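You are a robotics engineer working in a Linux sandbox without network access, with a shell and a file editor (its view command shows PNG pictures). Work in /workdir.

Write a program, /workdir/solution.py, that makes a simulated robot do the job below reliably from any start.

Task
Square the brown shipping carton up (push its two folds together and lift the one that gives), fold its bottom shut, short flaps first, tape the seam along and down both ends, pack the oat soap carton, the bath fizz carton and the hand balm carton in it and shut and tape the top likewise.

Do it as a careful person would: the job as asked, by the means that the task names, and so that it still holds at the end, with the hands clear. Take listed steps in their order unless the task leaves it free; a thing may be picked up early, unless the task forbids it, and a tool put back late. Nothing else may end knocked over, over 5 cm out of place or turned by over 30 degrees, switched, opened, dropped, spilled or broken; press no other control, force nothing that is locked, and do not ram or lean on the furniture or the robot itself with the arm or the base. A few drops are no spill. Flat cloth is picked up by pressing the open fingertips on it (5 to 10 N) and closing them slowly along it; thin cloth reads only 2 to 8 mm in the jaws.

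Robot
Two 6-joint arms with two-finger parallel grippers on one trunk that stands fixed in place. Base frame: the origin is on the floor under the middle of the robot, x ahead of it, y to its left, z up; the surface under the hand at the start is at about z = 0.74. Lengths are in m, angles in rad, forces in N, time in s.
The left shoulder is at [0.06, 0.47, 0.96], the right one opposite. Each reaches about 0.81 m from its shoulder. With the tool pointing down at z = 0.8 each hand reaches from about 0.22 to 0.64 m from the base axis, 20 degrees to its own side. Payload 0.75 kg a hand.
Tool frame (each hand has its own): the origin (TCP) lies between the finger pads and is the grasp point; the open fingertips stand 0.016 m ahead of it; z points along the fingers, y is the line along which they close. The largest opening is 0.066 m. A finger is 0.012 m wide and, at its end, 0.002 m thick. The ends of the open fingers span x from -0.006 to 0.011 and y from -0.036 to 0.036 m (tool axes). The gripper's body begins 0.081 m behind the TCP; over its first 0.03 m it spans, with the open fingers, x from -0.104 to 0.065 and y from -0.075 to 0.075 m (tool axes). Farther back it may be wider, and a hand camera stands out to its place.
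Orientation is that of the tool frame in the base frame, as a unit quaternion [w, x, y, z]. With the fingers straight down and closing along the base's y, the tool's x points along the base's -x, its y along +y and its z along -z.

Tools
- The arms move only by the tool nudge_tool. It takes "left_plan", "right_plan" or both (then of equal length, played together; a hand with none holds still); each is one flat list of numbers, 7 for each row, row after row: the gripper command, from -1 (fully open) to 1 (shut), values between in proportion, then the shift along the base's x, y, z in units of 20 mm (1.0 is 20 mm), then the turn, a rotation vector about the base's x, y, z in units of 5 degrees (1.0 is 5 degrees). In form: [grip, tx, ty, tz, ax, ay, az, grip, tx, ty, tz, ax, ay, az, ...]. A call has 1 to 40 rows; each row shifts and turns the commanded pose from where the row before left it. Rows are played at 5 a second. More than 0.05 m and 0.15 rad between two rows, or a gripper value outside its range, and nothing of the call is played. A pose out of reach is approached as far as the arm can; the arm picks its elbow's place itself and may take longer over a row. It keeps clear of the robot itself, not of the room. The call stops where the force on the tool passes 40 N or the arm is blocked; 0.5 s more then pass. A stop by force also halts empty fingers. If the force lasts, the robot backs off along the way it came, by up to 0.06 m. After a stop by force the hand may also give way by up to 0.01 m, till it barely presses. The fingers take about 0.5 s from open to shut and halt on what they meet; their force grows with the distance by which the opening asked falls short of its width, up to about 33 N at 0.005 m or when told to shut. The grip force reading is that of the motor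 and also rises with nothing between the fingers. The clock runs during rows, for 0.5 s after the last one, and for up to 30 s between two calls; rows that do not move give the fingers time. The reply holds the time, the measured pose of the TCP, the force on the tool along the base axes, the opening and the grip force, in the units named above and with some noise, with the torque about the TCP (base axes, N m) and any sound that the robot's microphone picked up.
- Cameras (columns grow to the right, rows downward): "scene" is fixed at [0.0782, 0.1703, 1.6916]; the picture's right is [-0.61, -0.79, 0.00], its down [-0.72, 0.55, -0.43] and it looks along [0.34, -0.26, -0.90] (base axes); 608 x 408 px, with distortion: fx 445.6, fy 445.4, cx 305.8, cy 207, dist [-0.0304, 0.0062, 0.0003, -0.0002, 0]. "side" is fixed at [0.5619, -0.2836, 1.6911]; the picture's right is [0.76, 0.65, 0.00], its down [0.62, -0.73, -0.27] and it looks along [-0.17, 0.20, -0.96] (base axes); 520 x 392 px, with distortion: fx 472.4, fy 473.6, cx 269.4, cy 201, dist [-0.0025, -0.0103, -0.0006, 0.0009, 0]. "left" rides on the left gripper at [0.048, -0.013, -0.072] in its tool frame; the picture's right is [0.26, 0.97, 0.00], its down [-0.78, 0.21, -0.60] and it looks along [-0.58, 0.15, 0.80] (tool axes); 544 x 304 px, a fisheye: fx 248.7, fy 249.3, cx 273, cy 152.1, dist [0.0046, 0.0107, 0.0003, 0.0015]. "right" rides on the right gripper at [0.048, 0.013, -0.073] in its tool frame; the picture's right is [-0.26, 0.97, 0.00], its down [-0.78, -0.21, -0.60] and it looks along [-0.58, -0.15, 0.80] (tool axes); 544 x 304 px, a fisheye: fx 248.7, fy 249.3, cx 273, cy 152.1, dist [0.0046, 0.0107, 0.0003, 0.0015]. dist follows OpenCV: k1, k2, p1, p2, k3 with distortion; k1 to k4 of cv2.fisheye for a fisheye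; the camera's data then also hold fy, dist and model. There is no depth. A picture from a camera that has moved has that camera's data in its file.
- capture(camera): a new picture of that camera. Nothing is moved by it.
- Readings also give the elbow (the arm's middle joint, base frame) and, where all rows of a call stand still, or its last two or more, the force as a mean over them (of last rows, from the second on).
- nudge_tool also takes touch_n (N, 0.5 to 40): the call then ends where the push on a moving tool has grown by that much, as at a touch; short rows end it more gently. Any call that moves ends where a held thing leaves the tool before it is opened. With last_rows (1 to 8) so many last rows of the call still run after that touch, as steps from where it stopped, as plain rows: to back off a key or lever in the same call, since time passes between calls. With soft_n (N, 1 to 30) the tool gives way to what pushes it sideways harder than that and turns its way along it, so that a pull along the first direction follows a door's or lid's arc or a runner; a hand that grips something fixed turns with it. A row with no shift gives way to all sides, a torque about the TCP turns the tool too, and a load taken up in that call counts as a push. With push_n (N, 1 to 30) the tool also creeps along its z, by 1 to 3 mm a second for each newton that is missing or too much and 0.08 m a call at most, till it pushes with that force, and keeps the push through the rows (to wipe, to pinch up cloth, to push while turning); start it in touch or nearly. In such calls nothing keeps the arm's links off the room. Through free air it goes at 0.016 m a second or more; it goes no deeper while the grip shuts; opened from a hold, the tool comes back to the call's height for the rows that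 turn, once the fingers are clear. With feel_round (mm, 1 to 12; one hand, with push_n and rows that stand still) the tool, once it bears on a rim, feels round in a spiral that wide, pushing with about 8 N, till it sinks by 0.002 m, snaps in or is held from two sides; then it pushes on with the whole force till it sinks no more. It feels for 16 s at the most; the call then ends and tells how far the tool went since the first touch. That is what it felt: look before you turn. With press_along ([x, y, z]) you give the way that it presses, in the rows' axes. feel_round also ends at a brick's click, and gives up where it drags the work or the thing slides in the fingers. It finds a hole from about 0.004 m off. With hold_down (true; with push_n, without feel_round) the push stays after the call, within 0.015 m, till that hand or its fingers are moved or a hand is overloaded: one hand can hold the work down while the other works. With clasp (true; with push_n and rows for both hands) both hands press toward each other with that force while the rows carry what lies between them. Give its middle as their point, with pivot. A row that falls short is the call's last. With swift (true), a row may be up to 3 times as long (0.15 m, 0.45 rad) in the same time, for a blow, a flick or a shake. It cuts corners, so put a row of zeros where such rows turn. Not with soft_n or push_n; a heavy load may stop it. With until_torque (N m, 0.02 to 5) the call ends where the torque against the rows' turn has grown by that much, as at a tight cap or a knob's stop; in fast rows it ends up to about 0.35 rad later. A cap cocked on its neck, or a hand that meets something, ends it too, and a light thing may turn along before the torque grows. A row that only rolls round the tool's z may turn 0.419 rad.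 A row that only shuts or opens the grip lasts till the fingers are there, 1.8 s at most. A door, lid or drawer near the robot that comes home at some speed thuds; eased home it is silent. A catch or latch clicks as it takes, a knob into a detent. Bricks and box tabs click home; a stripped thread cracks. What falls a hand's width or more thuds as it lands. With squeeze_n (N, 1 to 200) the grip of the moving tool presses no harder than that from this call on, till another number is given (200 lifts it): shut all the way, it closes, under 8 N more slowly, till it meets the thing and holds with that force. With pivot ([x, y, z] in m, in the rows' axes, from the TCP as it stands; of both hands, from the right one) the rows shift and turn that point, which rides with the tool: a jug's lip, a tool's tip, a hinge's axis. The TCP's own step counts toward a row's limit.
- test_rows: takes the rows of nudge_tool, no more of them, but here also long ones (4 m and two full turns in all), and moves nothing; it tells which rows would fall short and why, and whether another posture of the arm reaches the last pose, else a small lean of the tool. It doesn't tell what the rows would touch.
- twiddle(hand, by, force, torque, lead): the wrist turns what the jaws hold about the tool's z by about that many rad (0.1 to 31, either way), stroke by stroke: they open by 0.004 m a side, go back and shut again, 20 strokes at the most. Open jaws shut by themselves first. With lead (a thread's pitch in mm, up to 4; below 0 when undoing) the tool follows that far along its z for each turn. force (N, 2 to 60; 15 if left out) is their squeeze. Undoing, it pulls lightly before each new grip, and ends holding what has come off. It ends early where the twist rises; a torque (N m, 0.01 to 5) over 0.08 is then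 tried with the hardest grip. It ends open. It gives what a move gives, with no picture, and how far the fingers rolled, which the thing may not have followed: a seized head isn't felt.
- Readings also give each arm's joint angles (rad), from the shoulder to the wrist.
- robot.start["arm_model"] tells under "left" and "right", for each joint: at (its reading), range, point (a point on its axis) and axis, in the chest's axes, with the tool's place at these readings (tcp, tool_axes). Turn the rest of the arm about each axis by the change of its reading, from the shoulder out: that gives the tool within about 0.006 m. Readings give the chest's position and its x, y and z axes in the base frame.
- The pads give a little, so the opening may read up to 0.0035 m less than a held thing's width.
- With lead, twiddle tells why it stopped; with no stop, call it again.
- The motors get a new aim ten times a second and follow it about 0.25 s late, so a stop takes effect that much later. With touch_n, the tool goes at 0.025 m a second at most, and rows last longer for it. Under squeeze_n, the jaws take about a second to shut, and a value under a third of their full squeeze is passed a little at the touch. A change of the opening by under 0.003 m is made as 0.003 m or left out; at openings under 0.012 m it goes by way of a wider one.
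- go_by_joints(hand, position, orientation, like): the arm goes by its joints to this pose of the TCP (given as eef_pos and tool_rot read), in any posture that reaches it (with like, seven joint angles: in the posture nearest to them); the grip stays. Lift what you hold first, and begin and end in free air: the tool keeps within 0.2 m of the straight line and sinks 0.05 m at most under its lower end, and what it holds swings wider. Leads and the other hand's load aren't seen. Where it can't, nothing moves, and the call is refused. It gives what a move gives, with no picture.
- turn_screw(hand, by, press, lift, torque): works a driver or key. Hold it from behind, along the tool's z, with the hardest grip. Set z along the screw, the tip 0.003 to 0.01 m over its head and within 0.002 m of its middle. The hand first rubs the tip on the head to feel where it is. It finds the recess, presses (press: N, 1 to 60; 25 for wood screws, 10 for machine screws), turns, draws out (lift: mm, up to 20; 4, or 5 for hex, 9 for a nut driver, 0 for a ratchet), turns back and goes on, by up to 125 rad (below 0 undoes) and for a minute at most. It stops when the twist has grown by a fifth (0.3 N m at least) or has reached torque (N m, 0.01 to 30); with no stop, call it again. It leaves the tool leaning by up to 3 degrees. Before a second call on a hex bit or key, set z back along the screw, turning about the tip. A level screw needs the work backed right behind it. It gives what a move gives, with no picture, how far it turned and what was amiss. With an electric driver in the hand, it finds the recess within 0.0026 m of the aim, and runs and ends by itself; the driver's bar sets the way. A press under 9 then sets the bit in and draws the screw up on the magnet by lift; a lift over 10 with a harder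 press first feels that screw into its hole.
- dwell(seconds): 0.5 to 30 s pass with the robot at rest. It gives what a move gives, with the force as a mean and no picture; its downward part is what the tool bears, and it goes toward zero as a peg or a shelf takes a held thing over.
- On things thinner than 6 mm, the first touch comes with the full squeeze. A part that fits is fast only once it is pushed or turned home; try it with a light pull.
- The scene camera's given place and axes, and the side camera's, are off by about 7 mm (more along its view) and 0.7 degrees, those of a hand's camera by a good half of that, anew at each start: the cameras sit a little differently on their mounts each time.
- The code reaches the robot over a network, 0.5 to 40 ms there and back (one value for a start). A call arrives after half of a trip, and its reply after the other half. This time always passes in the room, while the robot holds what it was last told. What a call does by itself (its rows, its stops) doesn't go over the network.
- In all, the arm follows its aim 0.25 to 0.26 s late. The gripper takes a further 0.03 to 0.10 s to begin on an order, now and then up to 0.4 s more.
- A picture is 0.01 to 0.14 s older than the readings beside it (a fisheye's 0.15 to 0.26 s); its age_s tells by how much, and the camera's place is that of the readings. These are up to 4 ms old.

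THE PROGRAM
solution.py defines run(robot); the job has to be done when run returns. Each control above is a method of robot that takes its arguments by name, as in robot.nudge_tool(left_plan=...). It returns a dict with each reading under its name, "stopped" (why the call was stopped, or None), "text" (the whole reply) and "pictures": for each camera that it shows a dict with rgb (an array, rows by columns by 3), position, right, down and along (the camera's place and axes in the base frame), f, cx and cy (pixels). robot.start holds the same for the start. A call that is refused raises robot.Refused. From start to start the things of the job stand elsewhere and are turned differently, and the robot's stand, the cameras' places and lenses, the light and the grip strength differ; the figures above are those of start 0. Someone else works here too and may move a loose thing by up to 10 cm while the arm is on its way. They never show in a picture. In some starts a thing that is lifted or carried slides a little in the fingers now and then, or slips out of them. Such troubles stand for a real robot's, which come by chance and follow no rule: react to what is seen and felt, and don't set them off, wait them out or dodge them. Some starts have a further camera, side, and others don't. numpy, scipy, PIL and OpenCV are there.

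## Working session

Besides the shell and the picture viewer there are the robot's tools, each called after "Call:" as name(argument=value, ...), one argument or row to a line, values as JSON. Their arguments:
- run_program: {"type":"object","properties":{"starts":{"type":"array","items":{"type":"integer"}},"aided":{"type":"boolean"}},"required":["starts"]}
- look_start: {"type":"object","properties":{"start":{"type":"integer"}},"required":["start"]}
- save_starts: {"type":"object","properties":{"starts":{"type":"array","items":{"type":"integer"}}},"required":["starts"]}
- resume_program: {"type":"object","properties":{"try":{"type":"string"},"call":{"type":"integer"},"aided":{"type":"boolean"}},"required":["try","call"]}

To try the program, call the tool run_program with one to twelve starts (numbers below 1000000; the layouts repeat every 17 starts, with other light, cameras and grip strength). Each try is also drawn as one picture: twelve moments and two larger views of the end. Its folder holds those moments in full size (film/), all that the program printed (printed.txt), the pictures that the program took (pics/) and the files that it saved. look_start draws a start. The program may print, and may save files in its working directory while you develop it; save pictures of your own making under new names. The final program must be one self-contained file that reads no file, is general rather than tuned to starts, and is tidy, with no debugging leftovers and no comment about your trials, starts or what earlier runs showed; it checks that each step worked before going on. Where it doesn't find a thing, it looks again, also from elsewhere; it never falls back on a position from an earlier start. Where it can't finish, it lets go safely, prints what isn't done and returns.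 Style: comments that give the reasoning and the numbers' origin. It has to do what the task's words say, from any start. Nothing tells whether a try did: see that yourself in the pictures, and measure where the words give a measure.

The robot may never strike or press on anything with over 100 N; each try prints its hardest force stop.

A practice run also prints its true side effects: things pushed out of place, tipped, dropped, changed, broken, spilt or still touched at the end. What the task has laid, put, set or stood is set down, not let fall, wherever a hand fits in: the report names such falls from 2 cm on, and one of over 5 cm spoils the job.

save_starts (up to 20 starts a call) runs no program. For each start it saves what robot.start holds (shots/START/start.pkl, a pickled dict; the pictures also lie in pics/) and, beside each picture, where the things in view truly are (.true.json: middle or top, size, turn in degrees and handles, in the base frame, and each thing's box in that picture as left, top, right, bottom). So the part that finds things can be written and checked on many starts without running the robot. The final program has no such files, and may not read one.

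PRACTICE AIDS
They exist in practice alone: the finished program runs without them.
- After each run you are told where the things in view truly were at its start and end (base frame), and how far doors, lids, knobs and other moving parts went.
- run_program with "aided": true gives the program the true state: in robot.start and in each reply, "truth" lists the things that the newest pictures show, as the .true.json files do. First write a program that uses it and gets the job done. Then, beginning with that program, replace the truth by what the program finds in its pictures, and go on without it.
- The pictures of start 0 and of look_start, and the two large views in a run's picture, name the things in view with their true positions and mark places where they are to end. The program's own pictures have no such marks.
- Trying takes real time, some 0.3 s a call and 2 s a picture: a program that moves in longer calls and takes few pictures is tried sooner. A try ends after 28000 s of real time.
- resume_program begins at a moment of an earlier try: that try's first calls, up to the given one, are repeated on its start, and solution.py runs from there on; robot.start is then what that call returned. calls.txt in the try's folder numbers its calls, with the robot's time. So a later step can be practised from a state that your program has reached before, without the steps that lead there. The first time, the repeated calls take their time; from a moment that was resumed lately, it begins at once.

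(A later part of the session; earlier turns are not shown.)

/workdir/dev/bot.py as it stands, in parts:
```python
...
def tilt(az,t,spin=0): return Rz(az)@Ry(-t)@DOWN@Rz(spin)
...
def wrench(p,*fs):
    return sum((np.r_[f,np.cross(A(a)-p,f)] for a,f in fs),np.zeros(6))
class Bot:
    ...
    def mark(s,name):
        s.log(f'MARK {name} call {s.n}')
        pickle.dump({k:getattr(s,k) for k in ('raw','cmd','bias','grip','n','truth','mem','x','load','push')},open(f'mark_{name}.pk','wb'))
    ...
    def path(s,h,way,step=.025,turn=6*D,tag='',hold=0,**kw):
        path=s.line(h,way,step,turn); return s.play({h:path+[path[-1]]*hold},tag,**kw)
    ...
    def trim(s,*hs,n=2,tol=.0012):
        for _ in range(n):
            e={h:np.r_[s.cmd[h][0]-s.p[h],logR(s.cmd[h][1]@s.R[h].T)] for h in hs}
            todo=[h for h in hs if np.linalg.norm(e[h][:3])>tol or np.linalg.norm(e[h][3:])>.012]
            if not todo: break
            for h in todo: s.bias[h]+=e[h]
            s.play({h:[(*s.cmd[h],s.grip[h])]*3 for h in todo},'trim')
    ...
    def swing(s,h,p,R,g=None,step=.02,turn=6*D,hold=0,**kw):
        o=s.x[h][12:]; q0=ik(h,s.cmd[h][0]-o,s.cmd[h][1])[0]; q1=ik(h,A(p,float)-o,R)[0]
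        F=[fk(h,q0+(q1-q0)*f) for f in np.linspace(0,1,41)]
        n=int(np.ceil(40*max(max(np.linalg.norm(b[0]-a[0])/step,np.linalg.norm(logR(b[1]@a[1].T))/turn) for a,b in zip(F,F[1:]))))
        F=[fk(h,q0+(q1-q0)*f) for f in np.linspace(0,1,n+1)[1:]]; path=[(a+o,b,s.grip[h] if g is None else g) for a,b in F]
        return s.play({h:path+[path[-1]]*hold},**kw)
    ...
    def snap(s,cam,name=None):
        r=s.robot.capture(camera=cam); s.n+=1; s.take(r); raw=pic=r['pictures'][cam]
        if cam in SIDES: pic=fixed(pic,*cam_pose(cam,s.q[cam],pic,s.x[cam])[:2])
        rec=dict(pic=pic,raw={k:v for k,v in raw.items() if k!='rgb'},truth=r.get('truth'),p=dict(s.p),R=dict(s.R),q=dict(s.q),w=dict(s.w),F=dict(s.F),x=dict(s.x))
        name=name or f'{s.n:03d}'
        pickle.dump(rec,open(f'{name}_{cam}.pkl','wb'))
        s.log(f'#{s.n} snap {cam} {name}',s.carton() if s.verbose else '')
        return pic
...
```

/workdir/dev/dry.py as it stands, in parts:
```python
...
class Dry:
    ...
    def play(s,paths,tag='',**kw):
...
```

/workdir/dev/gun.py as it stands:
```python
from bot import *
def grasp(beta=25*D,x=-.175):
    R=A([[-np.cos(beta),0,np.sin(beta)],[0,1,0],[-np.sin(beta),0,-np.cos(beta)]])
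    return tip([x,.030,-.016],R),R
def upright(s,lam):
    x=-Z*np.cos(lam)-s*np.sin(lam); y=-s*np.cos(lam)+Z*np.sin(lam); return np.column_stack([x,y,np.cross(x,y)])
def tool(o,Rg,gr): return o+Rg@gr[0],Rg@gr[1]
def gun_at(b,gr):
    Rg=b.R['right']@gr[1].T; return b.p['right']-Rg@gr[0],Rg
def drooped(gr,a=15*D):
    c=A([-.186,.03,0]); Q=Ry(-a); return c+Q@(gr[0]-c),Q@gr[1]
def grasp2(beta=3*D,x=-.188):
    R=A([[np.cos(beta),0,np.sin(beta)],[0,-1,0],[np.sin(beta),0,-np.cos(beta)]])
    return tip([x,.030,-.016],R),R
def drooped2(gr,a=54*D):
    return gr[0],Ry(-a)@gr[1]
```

View /workdir/v/m.png

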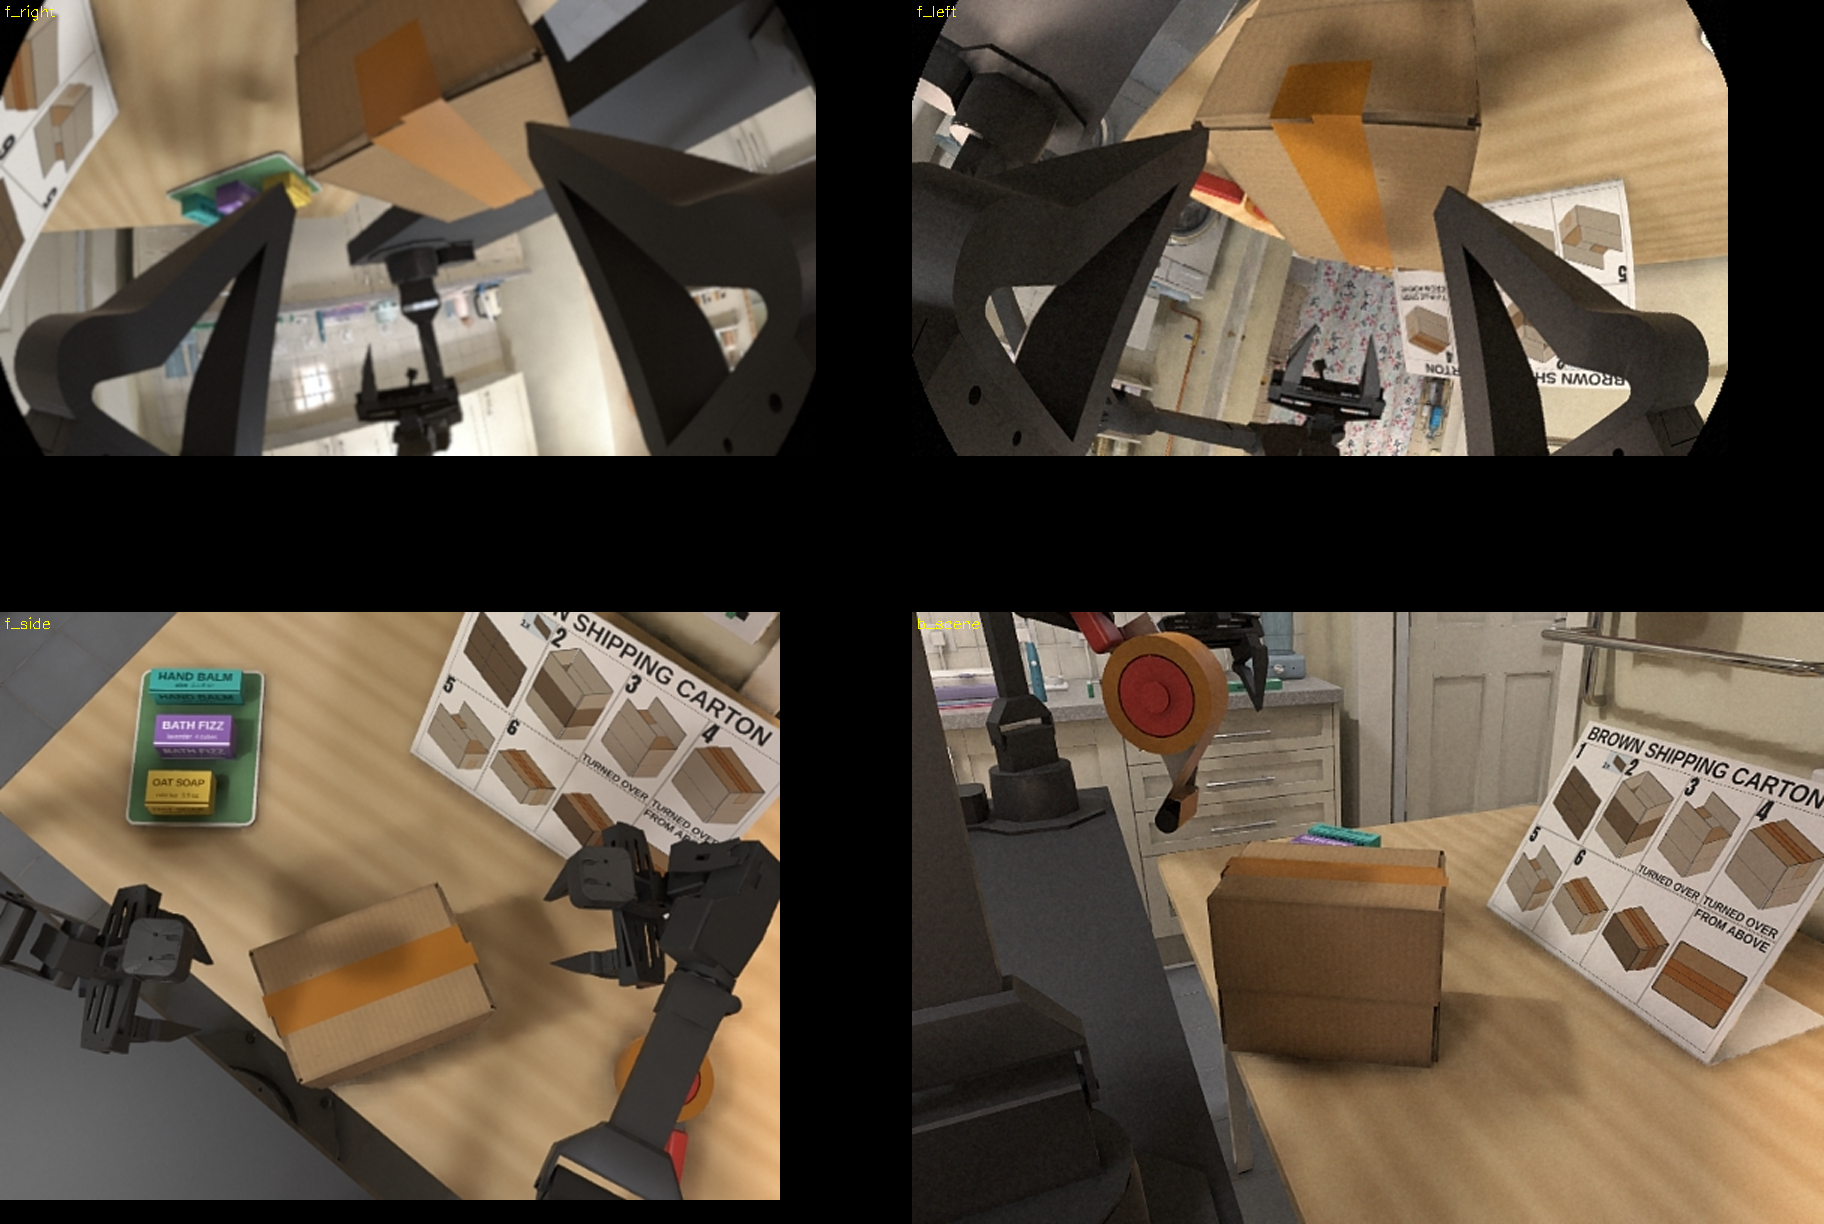

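```bash
cd /workdir
cat runs/018_start8/solution.py; cut -c1-210 runs/018_start8/log.txt | grep -v trim; cut -c1-210 runs/017_start8/log.txt | grep -v trim | tail -12
```

```text
import sys; sys.path.insert(0,'/workdir/dev')
from gun import *
def run(robot):
    b=Bot(robot,np.load('/workdir/dev/calT8.npy'))
    yaw=-76*D; o=A([.407,-.079,.74]); Rc=Rz(yaw); eu,ev=Rc[:,0],Rc[:,1]
    P=lambda u,v,z:o+Rc@A([u,v,z])
    RL=tilt(yaw,78*D); RR=tilt(yaw+np.pi,78*D); g=G(.056)
    L=lambda d:(tip(P(-.1135-d,-.01,.11),RL),RL,g); Rr=lambda d:(tip(P(.1135+d,-.01,.11),RR),RR,g)
    b.go2(L(.04),Rr(.04),hold=2); b.trim('left','right')
    b.go2(L(.004),Rr(.004),step=.008,hold=2); b.trim('left','right'); b.snap('scene','a')
    b.go2(L(-.010),Rr(-.010),step=.004,hold=2); b.snap('scene','b')
    c=P(0,0,.0785); held={h:(Rc.T@(b.cmd[h][0]-c),Rc.T@b.cmd[h][1]) for h in SIDES}
    def carry(way,**kw):
        path={h:[] for h in SIDES}
        for (c0,R0),(c1,R1) in zip(way,way[1:]):
            v=logR(R1@R0.T); n=int(max(np.linalg.norm(c1-c0)/.012,np.linalg.norm(v)/(4*D)))+1
            for k in range(1,n+1):
                cc,RR_=c0+(c1-c0)*k/n,rv(v*k/n)@R0
                for h in SIDES: path[h].append((cc+RR_@held[h][0],RR_@held[h][1],g))
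        b.play({h:v+[v[-1]]*2 for h,v in path.items()},**kw)
    up=c+.09*Z; Re=Rz(-70*D)@Rx(-90*D); e=A([.39,-.12,.74+.1255])
    carry([(c,Rc),(up,Rc)]); b.snap('scene','c')
    carry([(up,Rc),(e+.035*Z,Re)]); b.snap('scene','d'); b.trim('left','right') if 0 else 0
    carry([(e+.035*Z,Re),(e,Re)]); b.snap('scene','e')
    eu=Re[:,0]
    b.go2((b.cmd['left'][0]-.05*eu,None),(b.cmd['right'][0]+.05*eu,None),step=.006,hold=2); b.snap('scene','f'); b.snap('side','f')
    for k in b.truth:
        if k.startswith('C'): b.log(k,{a:v for a,v in b.truth[k].items() if a in('centre','pivot','now')})
    b.mark('stood')
#1  t77 l[0.353 0.084 0.853] e[-3 1 0][0 1 -1] F[-2 1 1] w56 | r[0.437 -0.248 0.852] e[-2 -2 -1][-0 0 0] F[-3 0 1] w56 
#4  t81 l[0.365 0.048 0.854] e[-0 1 0][0 -1 0] F[-2 2 1] w56 | r[0.432 -0.210 0.852] e[2 0 -1][0 -0 0] F[1 0 -0] w56 
#7 snap scene a C[0.407, -0.079, 0.742] y-76 t0 bB0 bT0 bW91 fB1 lB0 lT0 lW89 rB-0 rT-0 rW89 gun[0.464, -0.5, 0.769] y25 t0
#8  t85 l[0.373 0.040 0.853] e[4 6 -0][-0 -0 1] F[-5 10 5] w56 | r[0.433 -0.211 0.849] e[7 -14 -4][0 1 -2] F[3 -9 -0] w56 
#9 snap scene b C[0.411, -0.074, 0.742] y-76 t0 bB0 bT0 bW93 fB1 lB0 lT0 lW87 rB-0 rT-0 rW87
#10  t88 l[0.376 0.039 0.928] e[7 5 -15][1 0 1] F[-0 5 -3] w56 | r[0.438 -0.212 0.937] e[11 -15 -6][-1 1 -3] F[4 -6 -2] w56 
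#11 snap scene c C[0.37, -0.079, 0.815] y-76 t23 bB0 bT0 bW100 fB1 fT0 lB0 lT0 lW80 rB-0 rT-0 rW80
#12  t93 l[0.390 0.011 0.907] e[8 7 -4][0 -1 2] F[-4 8 1] w56 | r[0.471 -0.234 0.911] e[8 -14 0][-1 -0 -3] F[-2 -7 0] w56 
#13 snap scene d C[0.313, -0.147, 0.94] y-71 t112 bB0 bT0 bW91 fB1 fT0 lB0 lT0 lW89 rB-0 rT-0 rW89
#14  t95 l[0.390 0.009 0.877] e[8 6 1][-0 -0 2] F[-3 7 5] w56 | r[0.472 -0.235 0.882] e[8 -15 6][-0 -0 -3] F[-1 -5 3] w56 
#15 snap scene e C[0.313, -0.148, 0.912] y-71 t111 bB0 bT5 bW91 fB1 fT0 lB0 lT0 lW89 rB-0 rT-0 rW89
#16  t97 l[0.366 0.048 0.866] e[1 -3 -9][0 0 1] F[2 -2 -3] w56 | r[0.479 -0.264 0.878] e[-1 3 3][-0 0 -1] F[-4 -0 1] w56 
#17 snap scene f C[0.248, -0.173, 0.866] y-67 t90 bB0 bT1 bW93 fB1 lB0 lT0 lW87 rB-0 rT-0 rW87 gun[0.464, -0.5, 0.769] y25 t0
#18 snap side f C[0.248, -0.173, 0.866] y-67 t90 bB0 bT1 bW93 fB1 lB0 lT0 lW87 rB-0 rT-0 rW87 gun[0.464, -0.5, 0.769] y25 t0
C {'centre': [0.248, -0.173, 0.866]}
C right wall {'centre': [0.364, -0.249, 0.866], 'pivot': [0.293, -0.274, 0.866], 'now': 87.3}
C right bottom flap {'centre': [0.364, -0.249, 0.951], 'pivot': [0.364, -0.249, 0.913], 'now': -0.0}
C right top flap {'centre': [0.364, -0.249, 0.782], 'pivot': [0.364, -0.249, 0.82], 'now': -0.0}
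C back wall {'centre': [0.392, -0.119, 0.866], 'pivot': [0.434, -0.221, 0.866], 'now': 92.7}
C left wall {'centre': [0.276, -0.043, 0.866], 'pivot': [0.347, -0.019, 0.866], 'now': 87.3}
C back bottom flap {'centre': [0.392, -0.119, 0.955], 'pivot': [0.392, -0.119, 0.917], 'now': 0.1}
C left bottom flap {'centre': [0.276, -0.043, 0.951], 'pivot': [0.276, -0.043, 0.913], 'now': 0.0}
C back top flap {'centre': [0.392, -0.119, 0.778], 'pivot': [0.392, -0.119, 0.816], 'now': 1.2}
C left top flap {'centre': [0.276, -0.043, 0.782], 'pivot': [0.276, -0.043, 0.82], 'now': 0.0}
C front bottom flap {'centre': [0.249, -0.173, 0.955], 'pivot': [0.248, -0.173, 0.917], 'now': 0.7}
C inside {}
C front top flap {'centre': [0.283, -0.159, 0.829], 'pivot': [0.296, -0.154, 0.865], 'now': 0.5}
MARK stood call 18
  nose [ 0.4171 -0.2196  0.7677] err c [-7.5027 -0.9902 -2.2268] h [-6.9431  1.2459 -2.6793] 90 ['red tape gun']
#38  t66 r[0.384 -0.218 0.971] e[-2 -2 -13][-1 2 -1] F[0 0 -6] w22 
#39  t69 r[0.369 -0.214 0.948] e[1 -2 2][1 1 -1] F[0 0 -2] w22 
#41  t73 r[0.367 -0.210 0.911] e[0 0 0][0 0 0] F[1 1 -0] w22 row 15 (right hand): F changed by as much as was 
#42  t75 r[0.368 -0.210 0.911] e[1 -1 4][1 0 -0] F[1 1 0] w22 
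  nose [ 0.4784 -0.2386  0.767 ] err c [-5.8355 -0.9609 -2.2684] h [-5.2668  0.6888 -3.0378] 89 ['red tape gun']
LIMIT ('right', np.float64(0.398), array([ 0.78, -0.01,  2.65, -3.06,  0.62, -1.04]))
#43  t77 r[0.353 -0.207 0.910] e[53 -16 3][0 -0 -0] F[2 1 -0] w22  right hand out of reach, approached as far as the arm can: row 6 (row 6: joint 4 at its end (1 is at the shoulder); short by 0.005 m and 0.017 
#44 snap scene c1 
  nose [ 0.4637 -0.2363  0.7666] err c [-5.7062 -1.0172 -1.4947] h [-4.9811  1.2262 -2.8637] 89 ['red tape gun']
#45  t78 r[0.345 -0.212 0.935] e[46 -21 -13][0 4 -1] F[-0 0 -7] w22 
#46  t83 r[0.620 -0.281 0.940] e[49 -14 -8][-0 2 -2] F[-6 -0 -4] w22 
```

```bash
cd /workdir; cat > solution.py <<'E'
import sys; sys.path.insert(0,'/workdir/dev')
from col import *
MARK='/workdir/runs/035_start8/mark_taped.pk'
def run(robot):
    b=Bot(robot,None,MARK); b.verbose=False
    yaw=-31*D; Rc=Rz(yaw); o=A([.3597,-.148,.74]); U=Rc[:,0]; P=lambda u,v,z:o+Rc@A([u,v,z])
    RH={'left':tilt(yaw-24*D,50*D),'right':tilt(yaw+np.pi-28*D,48*D)}; sg={'left':-1,'right':1}
    b.bias={h:np.zeros(6) for h in SIDES}
    def see(n):
        b.snap('scene',n); c=b.truth['C']; b.log('   C',(A(c['centre'])-o)@Rc*1e3//1,c['yaw'],c['tilt'],'F',*[(b.F[h]@Rc).round() for h in SIDES],'tips',*[(b.p[h]+.016*b.R[h][:,2]-o)@Rc*1e3//1 for h in SIDES])
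    def row(h,v,z,d,f):
        t=P(sg[h]*(.118+d),v,z); p=tip(t,RH[h]); return (p,RH[h],1,wrench(p,(t,-sg[h]*f*U)))
    cur=[None]
    def go(*way,tag='',step=.008):
        W=[]
        for w in way:
            w=A(w,float); d=w-cur[0]; n=int(max(1,np.ceil(max(np.linalg.norm(d[:3])/step,abs(d[3])/2))))
            W+=[cur[0]+d*j/n for j in range(1,n+1)]; cur[0]=w
        b.play({h:[row(h,*w) for w in W+W[-1:]] for h in SIDES},tag)
    v0,z0=-.05,.10
    for h in SIDES: b.swing(h,*row(h,v0,.26,.05,0)[:2],g=1,tag='over')
    cur[0]=A([v0,.26,.05,0]); go((v0,z0,.035,0),step=.02,tag='down'); b.trim(*SIDES); go((v0,z0,0,0),(v0,z0,0,6),tag='clasp'); see('a')
    def axis(phi,ve,a,h): return ve-a*np.cos(phi*D)+h*np.sin(phi*D),a*np.sin(phi*D)+h*np.cos(phi*D)
    for phi,ve in ((15,.04),(30,0),(45,-.04),(60,-.08),(75,-.088),(90,-.088)):
        go((*axis(phi,ve,.129,.10),0,6),tag=f'roll{phi}'); see(f'r{phi}')
    v,z=cur[0][:2]; go((v,z,0,0),(v,z,.035,0),tag='let'); see('b'); b.mark('lying')
    v0,z0=-.088+.092,.04
    go((v0,z0,.035,0),tag='down'); b.trim(*SIDES); go((v0,z0,0,0),(v0,z0,0,6),tag='clasp'); see('c')
    for phi,ve in ((20,.05),(40,0),(60,-.05),(75,-.079),(90,-.079)):
        go((*axis(phi,ve,.085,.04),0,6),tag=f'roll{phi}'); see(f's{phi}')
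    v,z=cur[0][:2]; go((v,z,0,0),(v,z,.035,0),tag='let'); see('d'); b.mark('upright')
E
python3 dev/dry.py 2>&1 | tail -22
```

```text
over l: reach 131 joint 51 q5 35 dq 4 tab 261 plat 160 hh 360
over r: reach 69 joint 24 q5 59 dq 5 tab 170 plat 201 hh 323
down l: reach 136 joint 35 q5 22 dq 6 tab 100 plat 0 | r: reach 77 joint 26 q5 83 dq 3 tab 104 plat 259 hh 298
clasp l: reach 134 joint 32 q5 20 dq 2 tab 100 plat 0 | r: reach 119 joint 30 q5 79 dq 2 tab 104 plat 231 hh 229
roll15 l: reach 126 joint 33 q5 21 dq 3 tab 108 plat 8 | r: reach 141 joint 35 q5 80 dq 1 tab 111 plat 233 hh 229
roll30 l: reach 121 joint 35 q5 23 dq 2 tab 137 plat 37 | r: reach 142 joint 39 q5 82 dq 1 tab 141 plat 242 hh 229
roll45 l: reach 120 joint 36 q5 25 dq 1 tab 157 plat 57 | r: reach 140 joint 41 q5 84 dq 1 tab 160 plat 250 hh 229
roll60 l: reach 122 joint 37 q5 25 dq 0 tab 162 plat 62 | r: reach 138 joint 41 q5 85 dq 0 tab 166 plat 254 hh 229
roll75 l: reach 127 joint 38 q5 20 dq 2 tab 151 plat 51 | r: reach 118 joint 36 q5 84 dq 1 tab 154 plat 256 hh 229
roll90 l: reach 153 joint 41 q5 15 dq 4 tab 129 plat 29 | r: reach 95 joint 29 q5 83 dq 1 tab 133 plat 266 hh 229
let l: reach 177 joint 42 q5 15 dq 2 tab 129 plat 29 | r: reach 71 joint 25 q5 83 dq 2 tab 133 plat 273 hh 229
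down l: reach 196 joint 32 q5 18 dq 3 tab 40 plat -44 | r: reach 72 joint 16 q5 80 dq 1 tab 44 plat 262 hh 298
clasp l: reach 172 joint 30 q5 18 dq 1 tab 40 plat -38 | r: reach 83 joint 17 q5 76 dq 2 tab 44 plat 243 hh 229
roll20 l: reach 160 joint 30 q5 17 dq 4 tab 46 plat -24 | r: reach 106 joint 22 q5 76 dq 1 tab 49 plat 237 hh 229
roll40 l: reach 143 joint 31 q5 18 dq 4 tab 72 plat -21 | r: reach 122 joint 27 q5 77 dq 1 tab 75 plat 231 hh 229
roll60 l: reach 129 joint 30 q5 19 dq 3 tab 88 plat -12 | r: reach 138 joint 32 q5 78 dq 1 tab 92 plat 225 hh 229
roll75 l: reach 125 joint 30 q5 21 dq 0 tab 93 plat -7 | r: reach 149 joint 34 q5 78 dq 0 tab 96 plat 223 hh 229
roll90 l: reach 130 joint 30 q5 19 dq 3 tab 85 plat -15 | r: reach 134 joint 31 q5 78 dq 1 tab 89 plat 225 hh 229
let l: reach 143 joint 31 q5 19 dq 2 tab 85 plat -15 | r: reach 107 joint 27 q5 78 dq 2 tab 89 plat 231 hh 229
```

```bash
cd /workdir; cat > solution.py <<'E'
import sys; sys.path.insert(0,'/workdir/dev')
from col import *
MARK='/workdir/runs/035_start8/mark_taped.pk'
def run(robot):
    b=Bot(robot,None,MARK); b.verbose=False
    sg={'left':-1,'right':1}; b.bias={h:np.zeros(6) for h in SIDES}
    cur=[None]
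    def see(n):
        Rc=Rz(cur[0][6]*D); o=A([*cur[0][4:6],.74])
        b.snap('scene',n); c=b.truth['C']; b.log('   C',(A(c['centre'])-o)@Rc*1e3//1,c['yaw'],c['tilt'],'F',*[(b.F[h]@Rc).round() for h in SIDES],'tips',*[(b.p[h]+.016*b.R[h][:,2]-o)@Rc*1e3//1 for h in SIDES])
    def row(h,v,z,d,f,x,y,yaw):
        Rc=Rz(yaw*D); R=tilt(yaw*D-18*D,45*D) if h=='left' else tilt(yaw*D+np.pi-22*D,45*D)
        t=A([x,y,.74])+Rc@A([sg[h]*(.118+d),v,z]); p=tip(t,R); return (p,R,1,wrench(p,(t,-sg[h]*f*Rc[:,0])))
    def go(*way,tag='',step=.008):
        W=[]
        for w in way:
            w=np.r_[w,cur[0][len(w):]]; d=w-cur[0]; n=int(max(1,np.ceil(max(np.linalg.norm(d[[0,1,2,4,5]])/step,abs(d[3])/2,abs(d[6])/3))))
            W+=[cur[0]+d*j/n for j in range(1,n+1)]; cur[0]=w
        b.play({h:[row(h,*w) for w in W+W[-1:]] for h in SIDES},tag)
    cur[0]=A([0,.26,.05,0,.3597,-.148,-31])
    for h in SIDES: b.swing(h,*row(h,*cur[0])[:2],g=1,tag='over')
    go((0,.155,.035,0),step=.02,tag='down'); b.trim(*SIDES); go((0,.155,0,0),(0,.155,0,6),tag='clasp'); see('a')
    go((0,.18),tag='lift'); see('a1'); go((0,.18,0,6,.37,-.16,-62),tag='carry'); see('a2'); go((0,.155),tag='set'); go((0,.155,0,0),(0,.155,.035),tag='let'); see('a3'); b.mark('B')
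    v0,z0=-.05,.10
    go((v0,z0,.035,0),step=.02,tag='down'); b.trim(*SIDES); go((v0,z0,0,0),(v0,z0,0,6),tag='clasp'); see('a4')
    def axis(phi,ve,a,h): return ve-a*np.cos(phi*D)+h*np.sin(phi*D),a*np.sin(phi*D)+h*np.cos(phi*D)
    for phi,ve in ((15,.04),(30,0),(45,-.04),(60,-.08),(75,-.088),(90,-.088)):
        go((*axis(phi,ve,.129,.10),0,6),tag=f'roll{phi}'); see(f'r{phi}')
    v,z=cur[0][:2]; go((v,z,0,0),(v,z,.035,0),tag='let'); see('b'); b.mark('lying')
    v0,z0=-.088+.092,.05
    go((v0,z0,.035,0),tag='down'); b.trim(*SIDES); go((v0,z0,0,0),(v0,z0,0,6),tag='clasp'); see('c')
    for phi,ve in ((20,.05),(40,0),(60,-.05),(75,-.079),(90,-.079)):
        go((*axis(phi,ve,.085,z0),0,6),tag=f'roll{phi}'); see(f's{phi}')
    v,z=cur[0][:2]; go((v,z,0,0),(v,z,.035,0),tag='let'); see('d'); b.mark('upright')
E
python3 dev/dry.py 2>&1 | cut -c1-150 | awk 'NR%2==1'
```

```text
over l: reach 144 joint 56 q5 40 dq 5 tab 267 plat 167 hh 388
down l: reach 149 joint 46 q5 27 dq 4 tab 162 plat 64 | r: reach 33 joint 20 q5 94 dq 4 tab 162 plat 292 hh 280
lift l: reach 139 joint 43 q5 28 dq 1 tab 169 plat 70 | r: reach 82 joint 32 q5 89 dq 1 tab 169 plat 286 hh 212
set l: reach 154 joint 44 q5 21 dq 2 tab 162 plat 108 | r: reach 206 joint 53 q5 63 dq 1 tab 162 plat 205 hh 212
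down l: reach 195 joint 43 q5 10 dq 9 tab 107 plat 27 | r: reach 212 joint 43 q5 61 dq 4 tab 107 plat 157 hh 280
roll15 l: reach 162 joint 39 q5 13 dq 5 tab 115 plat 44 | r: reach 267 joint 44 q5 58 dq 1 tab 115 plat 142 hh 212
roll45 l: reach 156 joint 44 q5 17 dq 1 tab 164 plat 73 | r: reach 264 joint 52 q5 63 dq 1 tab 164 plat 161 hh 212
roll75 l: reach 157 joint 44 q5 18 dq 3 tab 158 plat 80 | r: reach 234 joint 54 q5 63 dq 1 tab 158 plat 170 hh 212
let l: reach 161 joint 42 q5 18 dq 2 tab 136 plat 85 | r: reach 192 joint 46 q5 61 dq 1 tab 136 plat 203 hh 212
clasp l: reach 166 joint 32 q5 15 dq 4 tab 57 plat 32 | r: reach 206 joint 37 q5 54 dq 1 tab 57 plat 179 hh 212
roll40 l: reach 166 joint 36 q5 13 dq 3 tab 88 plat 38 | r: reach 237 joint 44 q5 56 dq 1 tab 88 plat 153 hh 212
roll75 l: reach 166 joint 38 q5 12 dq 0 tab 103 plat 40 | r: reach 269 joint 42 q5 57 dq 0 tab 103 plat 137 hh 212
let l: reach 167 joint 37 q5 12 dq 4 tab 92 plat 32 | r: reach 233 joint 43 q5 56 dq 1 tab 92 plat 155 hh 212
```

Call:
resume_program(
  try="035_start8",
  call=275,
  aided=true,
)

```text
start 8: the program ran to its end; ended at 406 s after 50 calls; force stops 0; side effects: none; picture: runs/036_start8/film.png
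truly, at the start (base frame, m): brown shipping carton middle [0.401, -0.083, 0.742], turned -76.0 degrees; oat soap carton middle [0.41, 0.243, 0.764], turned -52.0 degrees; brown shipping carton inside top [0.358, -0.094, 0.818], turned -76.0 degrees; bath fizz carton middle [0.484, 0.281, 0.768], turned -52.0 degrees; hand balm carton middle [0.545, 0.334, 0.765], turned -52.0 degrees; green work board middle [0.48, 0.284, 0.744], turned -52.0 degrees; brown shipping carton left bottom flap middle [0.31, -0.069, 0.748], turned to 0.0 degrees (shut 90.0, open 0.0); brown shipping carton front bottom flap middle [0.315, -0.104, 0.742], turned to 0.0 degrees (shut 90.0, open 0.0); brown shipping carton left wall middle [0.392, -0.049, 0.748], turned to 2.0 degrees (shut 90.0, open 0.0); brown shipping carton left top flap middle [0.475, -0.028, 0.748], turned to 0.0 degrees (shut 90.0, open 0.0); brown shipping carton back bottom flap middle [0.351, -0.25, 0.751], turned to 0.0 degrees (shut 90.0, open 0.0); brown shipping carton front top flap middle [0.487, -0.062, 0.742], turned to 0.0 degrees (shut 90.0, open 0.0); brown shipping carton back wall middle [0.437, -0.228, 0.751], turned to 178.0 degrees (shut 90.0, open 0.0); brown shipping carton right bottom flap middle [0.363, -0.283, 0.744], turned to -0.0 degrees (shut 90.0, open 0.0); brown shipping carton right wall middle [0.446, -0.263, 0.744], turned to 2.0 degrees (shut 90.0, open 0.0); brown shipping carton back top flap middle [0.523, -0.207, 0.751], turned to 0.0 degrees (shut 90.0, open 0.0)
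truly, at the end (base frame, m): brown shipping carton middle [0.273, -0.204, 0.866], turned -67.0 degrees; oat soap carton middle [0.41, 0.243, 0.764], turned -52.0 degrees; brown shipping carton inside top [0.344, -0.174, 0.911], turned -67.0 degrees; bath fizz carton middle [0.484, 0.281, 0.768], turned -52.0 degrees; hand balm carton middle [0.545, 0.334, 0.765], turned -52.0 degrees; brown shipping carton right wall middle [0.386, -0.275, 0.866], turned to 92.4 degrees (shut 90.0, open 0.0); brown shipping carton left wall middle [0.3, -0.068, 0.866], turned to 92.4 degrees (shut 90.0, open 0.0); brown shipping carton right top flap middle [0.385, -0.274, 0.782], turned to 1.5 degrees (shut 90.0, open 0.0); brown shipping carton right bottom flap middle [0.369, -0.24, 0.913], turned to 91.1 degrees (shut 90.0, open 0.0); brown shipping carton left bottom flap middle [0.316, -0.103, 0.913], turned to 90.0 degrees (shut 90.0, open 0.0); brown shipping carton back wall middle [0.412, -0.139, 0.866], turned to 87.6 degrees (shut 90.0, open 0.0); brown shipping carton front bottom flap middle [0.308, -0.189, 0.917], turned to 90.2 degrees (shut 90.0, open 0.0); brown shipping carton front top flap middle [0.273, -0.204, 0.778], turned to 0.2 degrees (shut 90.0, open 0.0); brown shipping carton back bottom flap middle [0.377, -0.154, 0.917], turned to 90.3 degrees (shut 90.0, open 0.0); brown shipping carton back top flap middle [0.412, -0.139, 0.778], turned to 1.1 degrees (shut 90.0, open 0.0); red tape gun middle [0.473, -0.508, 0.769], turned 24.0 degrees
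truly, parts that move: brown shipping carton left bottom flap turns from 90 (shut) to 0 (open) degrees: 0 at the start, 0 to 90 on the way, 90 at the end; brown shipping carton front bottom flap turns from 90 (shut) to 0 (open) degrees: 0 at the start, 0 to 90.3 on the way, 90.2 at the end; brown shipping carton left wall turns from 90 (shut) to 0 (open) degrees: 2 at the start, 2 to 92.4 on the way, 92.4 at the end; brown shipping carton left top flap turns from 90 (shut) to 0 (open) degrees: 0 at the start, 0 to 3.1 on the way, 1.5 at the end; brown shipping carton back bottom flap turns from 90 (shut) to 0 (open) degrees: 0 at the start, 0 to 90.3 on the way, 90.3 at the end; brown shipping carton front top flap turns from 90 (shut) to 0 (open) degrees: 0 at the start, -0.7 to 0.3 on the way, 0.2 at the end; brown shipping carton back wall turns from 90 (shut) to 0 (open) degrees: 178 at the start, 87.6 to 178 on the way, 87.6 at the end; brown shipping carton right bottom flap turns from 90 (shut) to 0 (open) degrees: -0 at the start, -0 to 91.4 on the way, 91.1 at the end
```

```bash
cd /workdir; ./lg | grep -v ' snap ' | grep -v trim | sed -E 's/ t[0-9]+ l\[.*F\[[-0-9 ]*\] w[0-9]+//' ; python3 mont.py last '*_scene' 6 0.8 60,40,440,380
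```

```text
#276 over 
#277 over t355 r[0.525 -0.303 0.984] e[-0 -1 -0][-0 0 -1] F[-6 -0 -1] w0 
#278 over t358 r[0.512 -0.244 1.011] e[2 -0 -1][0 1 -1] F[-5 -3 -2] w0 
#279 down 
#282 clasp 
   C [-10. -76. 126.] -34.0 90 F [-6.  2.  0.] [ 7.  3. -1.] tips [-119.    5.  149.] [109.   1. 143.]
#284 lift 
   C [-13. -77. 126.] -35.0 90 F [-4. -0. -3.] [ 3.  0. -2.] tips [-120.    6.  157.] [108.   0. 163.]
#286 carry 
   C [ -9. -88. 126.] -61.0 90 F [-4. -1. -0.] [3. 3. 0.] tips [-120.   -1.  176.] [101.  -2. 174.]
#288 set 
#289 let 
   C [  1. -86. 126.] -59.0 90 F [ 4. -0. -1.] [-1. -3.  0.] tips [-156.   -4.  140.] [148.  -2. 152.]
MARK B call 290
#291 down 
#293 clasp 
   C [-10. -91. 126.] -62.0 90 F [-4.  0.  1.] [ 2.  2. -2.] tips [-121.  -50.   96.] [109. -55.  93.]
#295 roll15 
   C [-11. -91. 126.] -63.0 90 F [-2.  1. -2.] [ 2.  2. -0.] tips [-122.  -53.  109.] [108. -62. 123.]
#297 roll30 
   C [-11. -91. 126.] -64.0 90 F [-3. -0. -2.] [ 4.  2. -1.] tips [-121.  -57.  130.] [108. -67. 142.]
#299 roll45 
   C [-12. -92. 126.] -65.0 90 F [-3. -0. -3.] [ 2. -0. -2.] tips [-120.  -57.  142.] [109. -68. 152.]
#301 roll60 
   C [-10. -92. 126.] -65.0 90 F [-1. -1. -1.] [ 2. -2. -1.] tips [-120.  -56.  143.] [109. -64. 155.]
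#303 roll75 
   C [ -7. -92. 126.] -66.0 90 F [-2. -1. -0.] [ 4. -3.  0.] tips [-116.  -25.  146.] [113. -31. 147.]
#305 roll90 
   C [-10. -92. 126.] -66.0 90 F [-3. -0.  1.] [ 4. -3.  1.] tips [-117.   11.  129.] [112.   5. 125.]
#307 let 
   C [-10. -92. 126.] -66.0 90 F [3. 0. 0.] [-2. -2.  0.] tips [-156.    8.  114.] [152.   7. 125.]
MARK lying call 308
#309 down 
#312 clasp 
   C [-10. -92. 126.] -66.0 90 F [-5. -0.  1.] [ 3.  1. -2.] tips [-115.    6.   52.] [110.   2.  42.]
#314 roll20 
   C [-10. -92. 126.] -66.0 90 F [-1.  0. -2.] [ 4.  1. -2.] tips [-118.  -10.   63.] [109. -13.  69.]
#316 roll40 
   C [ -16. -100.  134.] -69.0 91 F [-1. -0. -2.] [ 4.  3. -2.] tips [-118.  -27.   78.] [109. -33.  87.]
#318 roll60 
   C [ -18. -112.  142.] -69.0 93 F [-1.  0. -2.] [ 2.  3. -2.] tips [-119.  -43.   82.] [108. -48.  94.]
#320 roll75 
   C [ -17. -116.  142.] -69.0 94 F [-1.  0. -2.] [ 2.  2. -2.] tips [-118.  -46.   83.] [109. -53.  91.]
#322 roll90 
   C [ -8. -94. 144.] -69.0 97 F [-4. -0.  0.] [ 4. -2.  1.] tips [-113.  -27.   87.] [114. -33.  85.]
#324 let 
   C [  -7. -107.  126.] -67.0 90 F [ 2.  0. -1.] [-1. -2.  1.] tips [-152.  -29.   74.] [152. -29.  84.]
MARK upright call 325
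```

View /workdir/v/m.png

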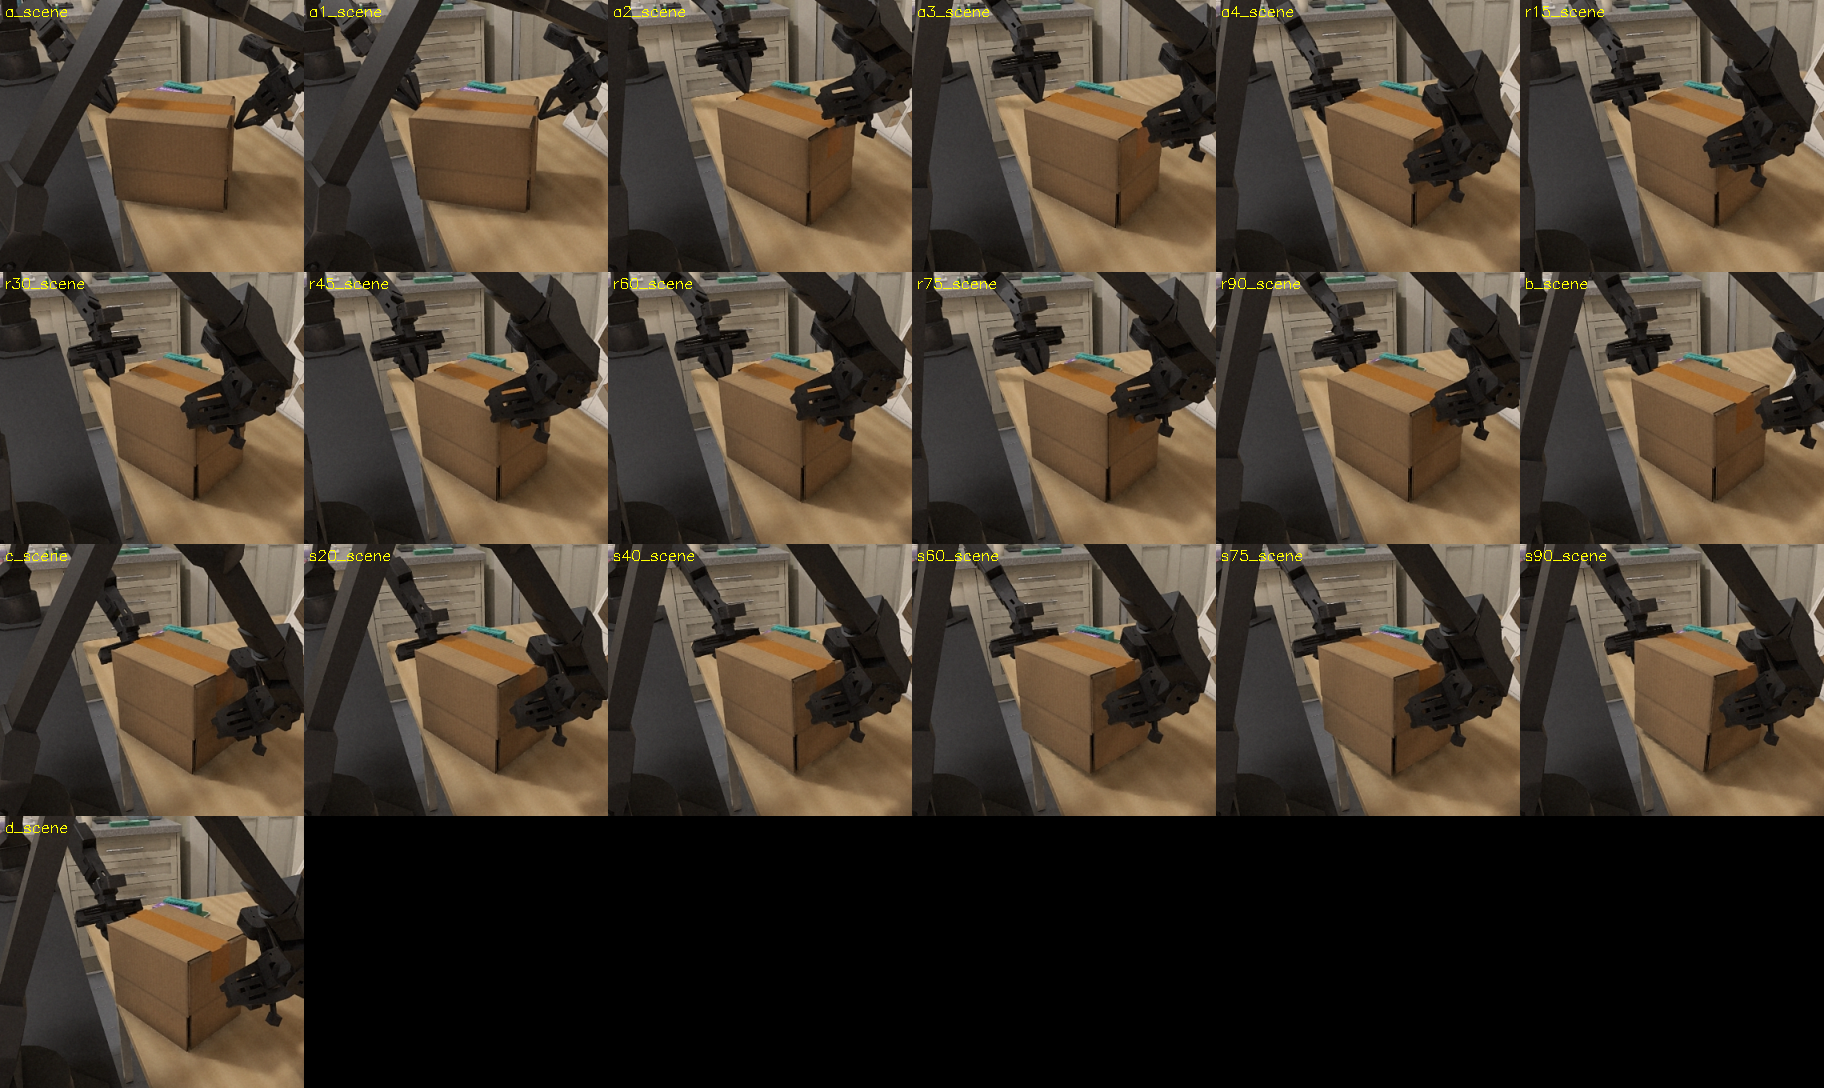

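```bash
cd /workdir
sed -i 's/,0,6)/,0,16)/g; s/(0,.18,0,6,/(0,.18,0,16,/' solution.py; grep -c ',16' solution.py
```

```text
6
```

Call:
resume_program(
  try="035_start8",
  call=275,
  aided=true,
)

```text
start 8: the program ran to its end; ended at 413 s after 51 calls; force stops 0; side effects: none; picture: runs/037_start8/film.png
truly, at the start (base frame, m): brown shipping carton middle [0.401, -0.083, 0.742], turned -76.0 degrees; oat soap carton middle [0.41, 0.243, 0.764], turned -52.0 degrees; brown shipping carton inside top [0.358, -0.094, 0.818], turned -76.0 degrees; bath fizz carton middle [0.484, 0.281, 0.768], turned -52.0 degrees; hand balm carton middle [0.545, 0.334, 0.765], turned -52.0 degrees; green work board middle [0.48, 0.284, 0.744], turned -52.0 degrees; brown shipping carton left bottom flap middle [0.31, -0.069, 0.748], turned to 0.0 degrees (shut 90.0, open 0.0); brown shipping carton front bottom flap middle [0.315, -0.104, 0.742], turned to 0.0 degrees (shut 90.0, open 0.0); brown shipping carton left wall middle [0.392, -0.049, 0.748], turned to 2.0 degrees (shut 90.0, open 0.0); brown shipping carton left top flap middle [0.475, -0.028, 0.748], turned to 0.0 degrees (shut 90.0, open 0.0); brown shipping carton back bottom flap middle [0.351, -0.25, 0.751], turned to 0.0 degrees (shut 90.0, open 0.0); brown shipping carton front top flap middle [0.487, -0.062, 0.742], turned to 0.0 degrees (shut 90.0, open 0.0); brown shipping carton back wall middle [0.437, -0.228, 0.751], turned to 178.0 degrees (shut 90.0, open 0.0); brown shipping carton right bottom flap middle [0.363, -0.283, 0.744], turned to -0.0 degrees (shut 90.0, open 0.0); brown shipping carton right wall middle [0.446, -0.263, 0.744], turned to 2.0 degrees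 (shut 90.0, open 0.0); brown shipping carton back top flap middle [0.523, -0.207, 0.751], turned to 0.0 degrees (shut 90.0, open 0.0)
truly, at the end (base frame, m): brown shipping carton middle [0.358, -0.125, 0.866], turned -77.0 degrees; oat soap carton middle [0.41, 0.243, 0.764], turned -52.0 degrees; brown shipping carton inside top [0.433, -0.108, 0.911], turned -77.0 degrees; bath fizz carton middle [0.484, 0.281, 0.768], turned -52.0 degrees; hand balm carton middle [0.545, 0.334, 0.765], turned -52.0 degrees; brown shipping carton right wall middle [0.458, -0.214, 0.866], turned to 92.4 degrees (shut 90.0, open 0.0); brown shipping carton right top flap middle [0.457, -0.213, 0.782], turned to 1.5 degrees (shut 90.0, open 0.0); brown shipping carton front top flap middle [0.358, -0.126, 0.778], turned to -0.4 degrees (shut 90.0, open 0.0); brown shipping carton left wall middle [0.407, 0.004, 0.866], turned to 92.4 degrees (shut 90.0, open 0.0); brown shipping carton left top flap middle [0.407, 0.004, 0.782], turned to 0.0 degrees (shut 90.0, open 0.0); brown shipping carton right bottom flap middle [0.447, -0.177, 0.912], turned to 91.2 degrees (shut 90.0, open 0.0); brown shipping carton left bottom flap middle [0.417, -0.033, 0.913], turned to 89.9 degrees (shut 90.0, open 0.0); brown shipping carton front bottom flap middle [0.395, -0.117, 0.917], turned to 90.2 degrees (shut 90.0, open 0.0); red tape gun middle [0.473, -0.508, 0.769], turned 24.0 degrees; brown shipping carton back bottom flap middle [0.469, -0.093, 0.917], turned to 90.2 degrees (shut 90.0, open 0.0); brown shipping carton back wall middle [0.506, -0.085, 0.866], turned to 87.6 degrees (shut 90.0, open 0.0)
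truly, parts that move: brown shipping carton left bottom flap turns from 90 (shut) to 0 (open) degrees: 0 at the start, 0 to 100 on the way, 89.9 at the end; brown shipping carton front bottom flap turns from 90 (shut) to 0 (open) degrees: 0 at the start, 0 to 90.3 on the way, 90.2 at the end; brown shipping carton left wall turns from 90 (shut) to 0 (open) degrees: 2 at the start, 2 to 92.4 on the way, 92.4 at the end; brown shipping carton left top flap turns from 90 (shut) to 0 (open) degrees: 0 at the start, 0 to 0 on the way, 0 at the end; brown shipping carton back bottom flap turns from 90 (shut) to 0 (open) degrees: 0 at the start, 0 to 90.3 on the way, 90.2 at the end; brown shipping carton front top flap turns from 90 (shut) to 0 (open) degrees: 0 at the start, -1.1 to 0.3 on the way, -0.4 at the end; brown shipping carton back wall turns from 90 (shut) to 0 (open) degrees: 178 at the start, 87.6 to 178 on the way, 87.6 at the end; brown shipping carton right bottom flap turns from 90 (shut) to 0 (open) degrees: -0 at the start, -0 to 91.4 on the way, 91.2 at the end
```

```bash
cd /workdir; ./lg | grep -v ' snap ' | grep -v trim | sed -E 's/ t[0-9]+ l\[.*F\[[-0-9 ]*\] w[0-9]+//' | paste -sd' ' | sed 's/ #/\n#/g'; python3 mont.py last '*_scene' 7 0.65 60,40,440,380
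```

```text
#276 over 
#277 over t355 r[0.525 -0.303 0.984] e[-0 -1 -0][-0 -0 -1] F[-6 -0 -1] w0 
#278 over t358 r[0.512 -0.244 1.011] e[2 -0 -1][0 1 -1] F[-5 0 -1] w0 
#279 down 
#282 clasp     C [-12. -74. 127.] -36.0 90 F [-19.   2.   1.] [18. -0. -2.] tips [-117.    4.  151.] [110.  -2. 142.]
#284 lift     C [-15. -73. 126.] -36.0 90 F [-16.   1.  -2.] [15. -1. -1.] tips [-119.    7.  156.] [109.  -2. 163.]
#286 carry     C [-15. -57. 126.] -65.0 90 F [-11.  -1.   2.] [12.  2.  1.] tips [-117.    1.  178.] [100.  -3. 175.]
#288 set 
#289 let     C [ -9. -56. 126.] -65.0 90 F [ 4.  0. -2.] [-2. -3.  0.] tips [-155.   -2.  140.] [149.  -4. 151.] MARK B call 290
#291 down 
#294 clasp     C [-15. -56. 126.] -68.0 90 F [-15.   0.   2.] [13.  0. -1.] tips [-120.  -45.   97.] [104. -56.  94.]
#296 roll15     C [-17. -59. 129.] -71.0 90 F [-11.   1.  -2.] [13.  1. -1.] tips [-121.  -41.  109.] [103. -64. 123.]
#298 roll30     C [-16. -61. 129.] -72.0 90 F [-13.   1.  -3.] [13. -1. -1.] tips [-120.  -42.  128.] [103. -69. 144.]
#300 roll45     C [-15. -64. 130.] -72.0 90 F [-13.   1.  -2.] [13. -1. -2.] tips [-120.  -44.  139.] [103. -69. 153.]
#302 roll60     C [-15. -63. 129.] -71.0 90 F [-12.   0.  -1.] [12. -2. -0.] tips [-119.  -44.  141.] [104. -66. 155.]
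#304 roll75     C [ -9. -32. 126.] -70.0 90 F [-11.   0.  -1.] [13. -4.  0.] tips [-115.  -15.  145.] [109. -34. 147.]
#306 roll90     C [ -9.   2. 127.] -71.0 90 F [-13.   1.   2.] [12. -4.  1.] tips [-114.   21.  134.] [110.   3. 124.]
#308 let     C [ -9.   2. 126.] -70.0 90 F [ 3.  1. -2.] [-1. -2.  1.] tips [-155.   10.  114.] [150.   8. 124.] MARK lying call 309
#310 down 
#313 clasp     C [-43.  11. 126.] -79.0 90 F [-1. -0.  0.] [-0.  1. -1.] tips [-111.    4.   57.] [73. -5. 45.]
#315 roll20     C [-44.  10. 126.] -79.0 90 F [ 2.  0. -3.] [ 0.  3. -2.] tips [-111.   -7.   75.] [ 72. -21.  71.]
#317 roll40     C [-42.   9. 126.] -79.0 90 F [ 0.  0. -2.] [ 1.  2. -2.] tips [-113.  -22.   87.] [ 77. -39.  88.]
#319 roll60     C [-40.   7. 126.] -78.0 90 F [ 1.  1. -1.] [ 1.  2. -1.] tips [-113.  -36.   92.] [ 79. -56.  95.]
#321 roll75     C [-38.   6. 126.] -77.0 90 F [ 0.  1. -1.] [ 0.  2. -1.] tips [-111.  -39.   94.] [ 80. -60.  93.]
#323 roll90     C [-37.   5. 126.] -77.0 90 F [-0. -0.  1.] [ 0. -2.  1.] tips [-107.  -22.   98.] [ 77. -40.  87.]
#325 let     C [-37.   5. 126.] -77.0 90 F [ 3.  0. -1.] [-1. -2.  0.] tips [-153.  -29.   74.] [152. -30.  84.] MARK upright call 326
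```

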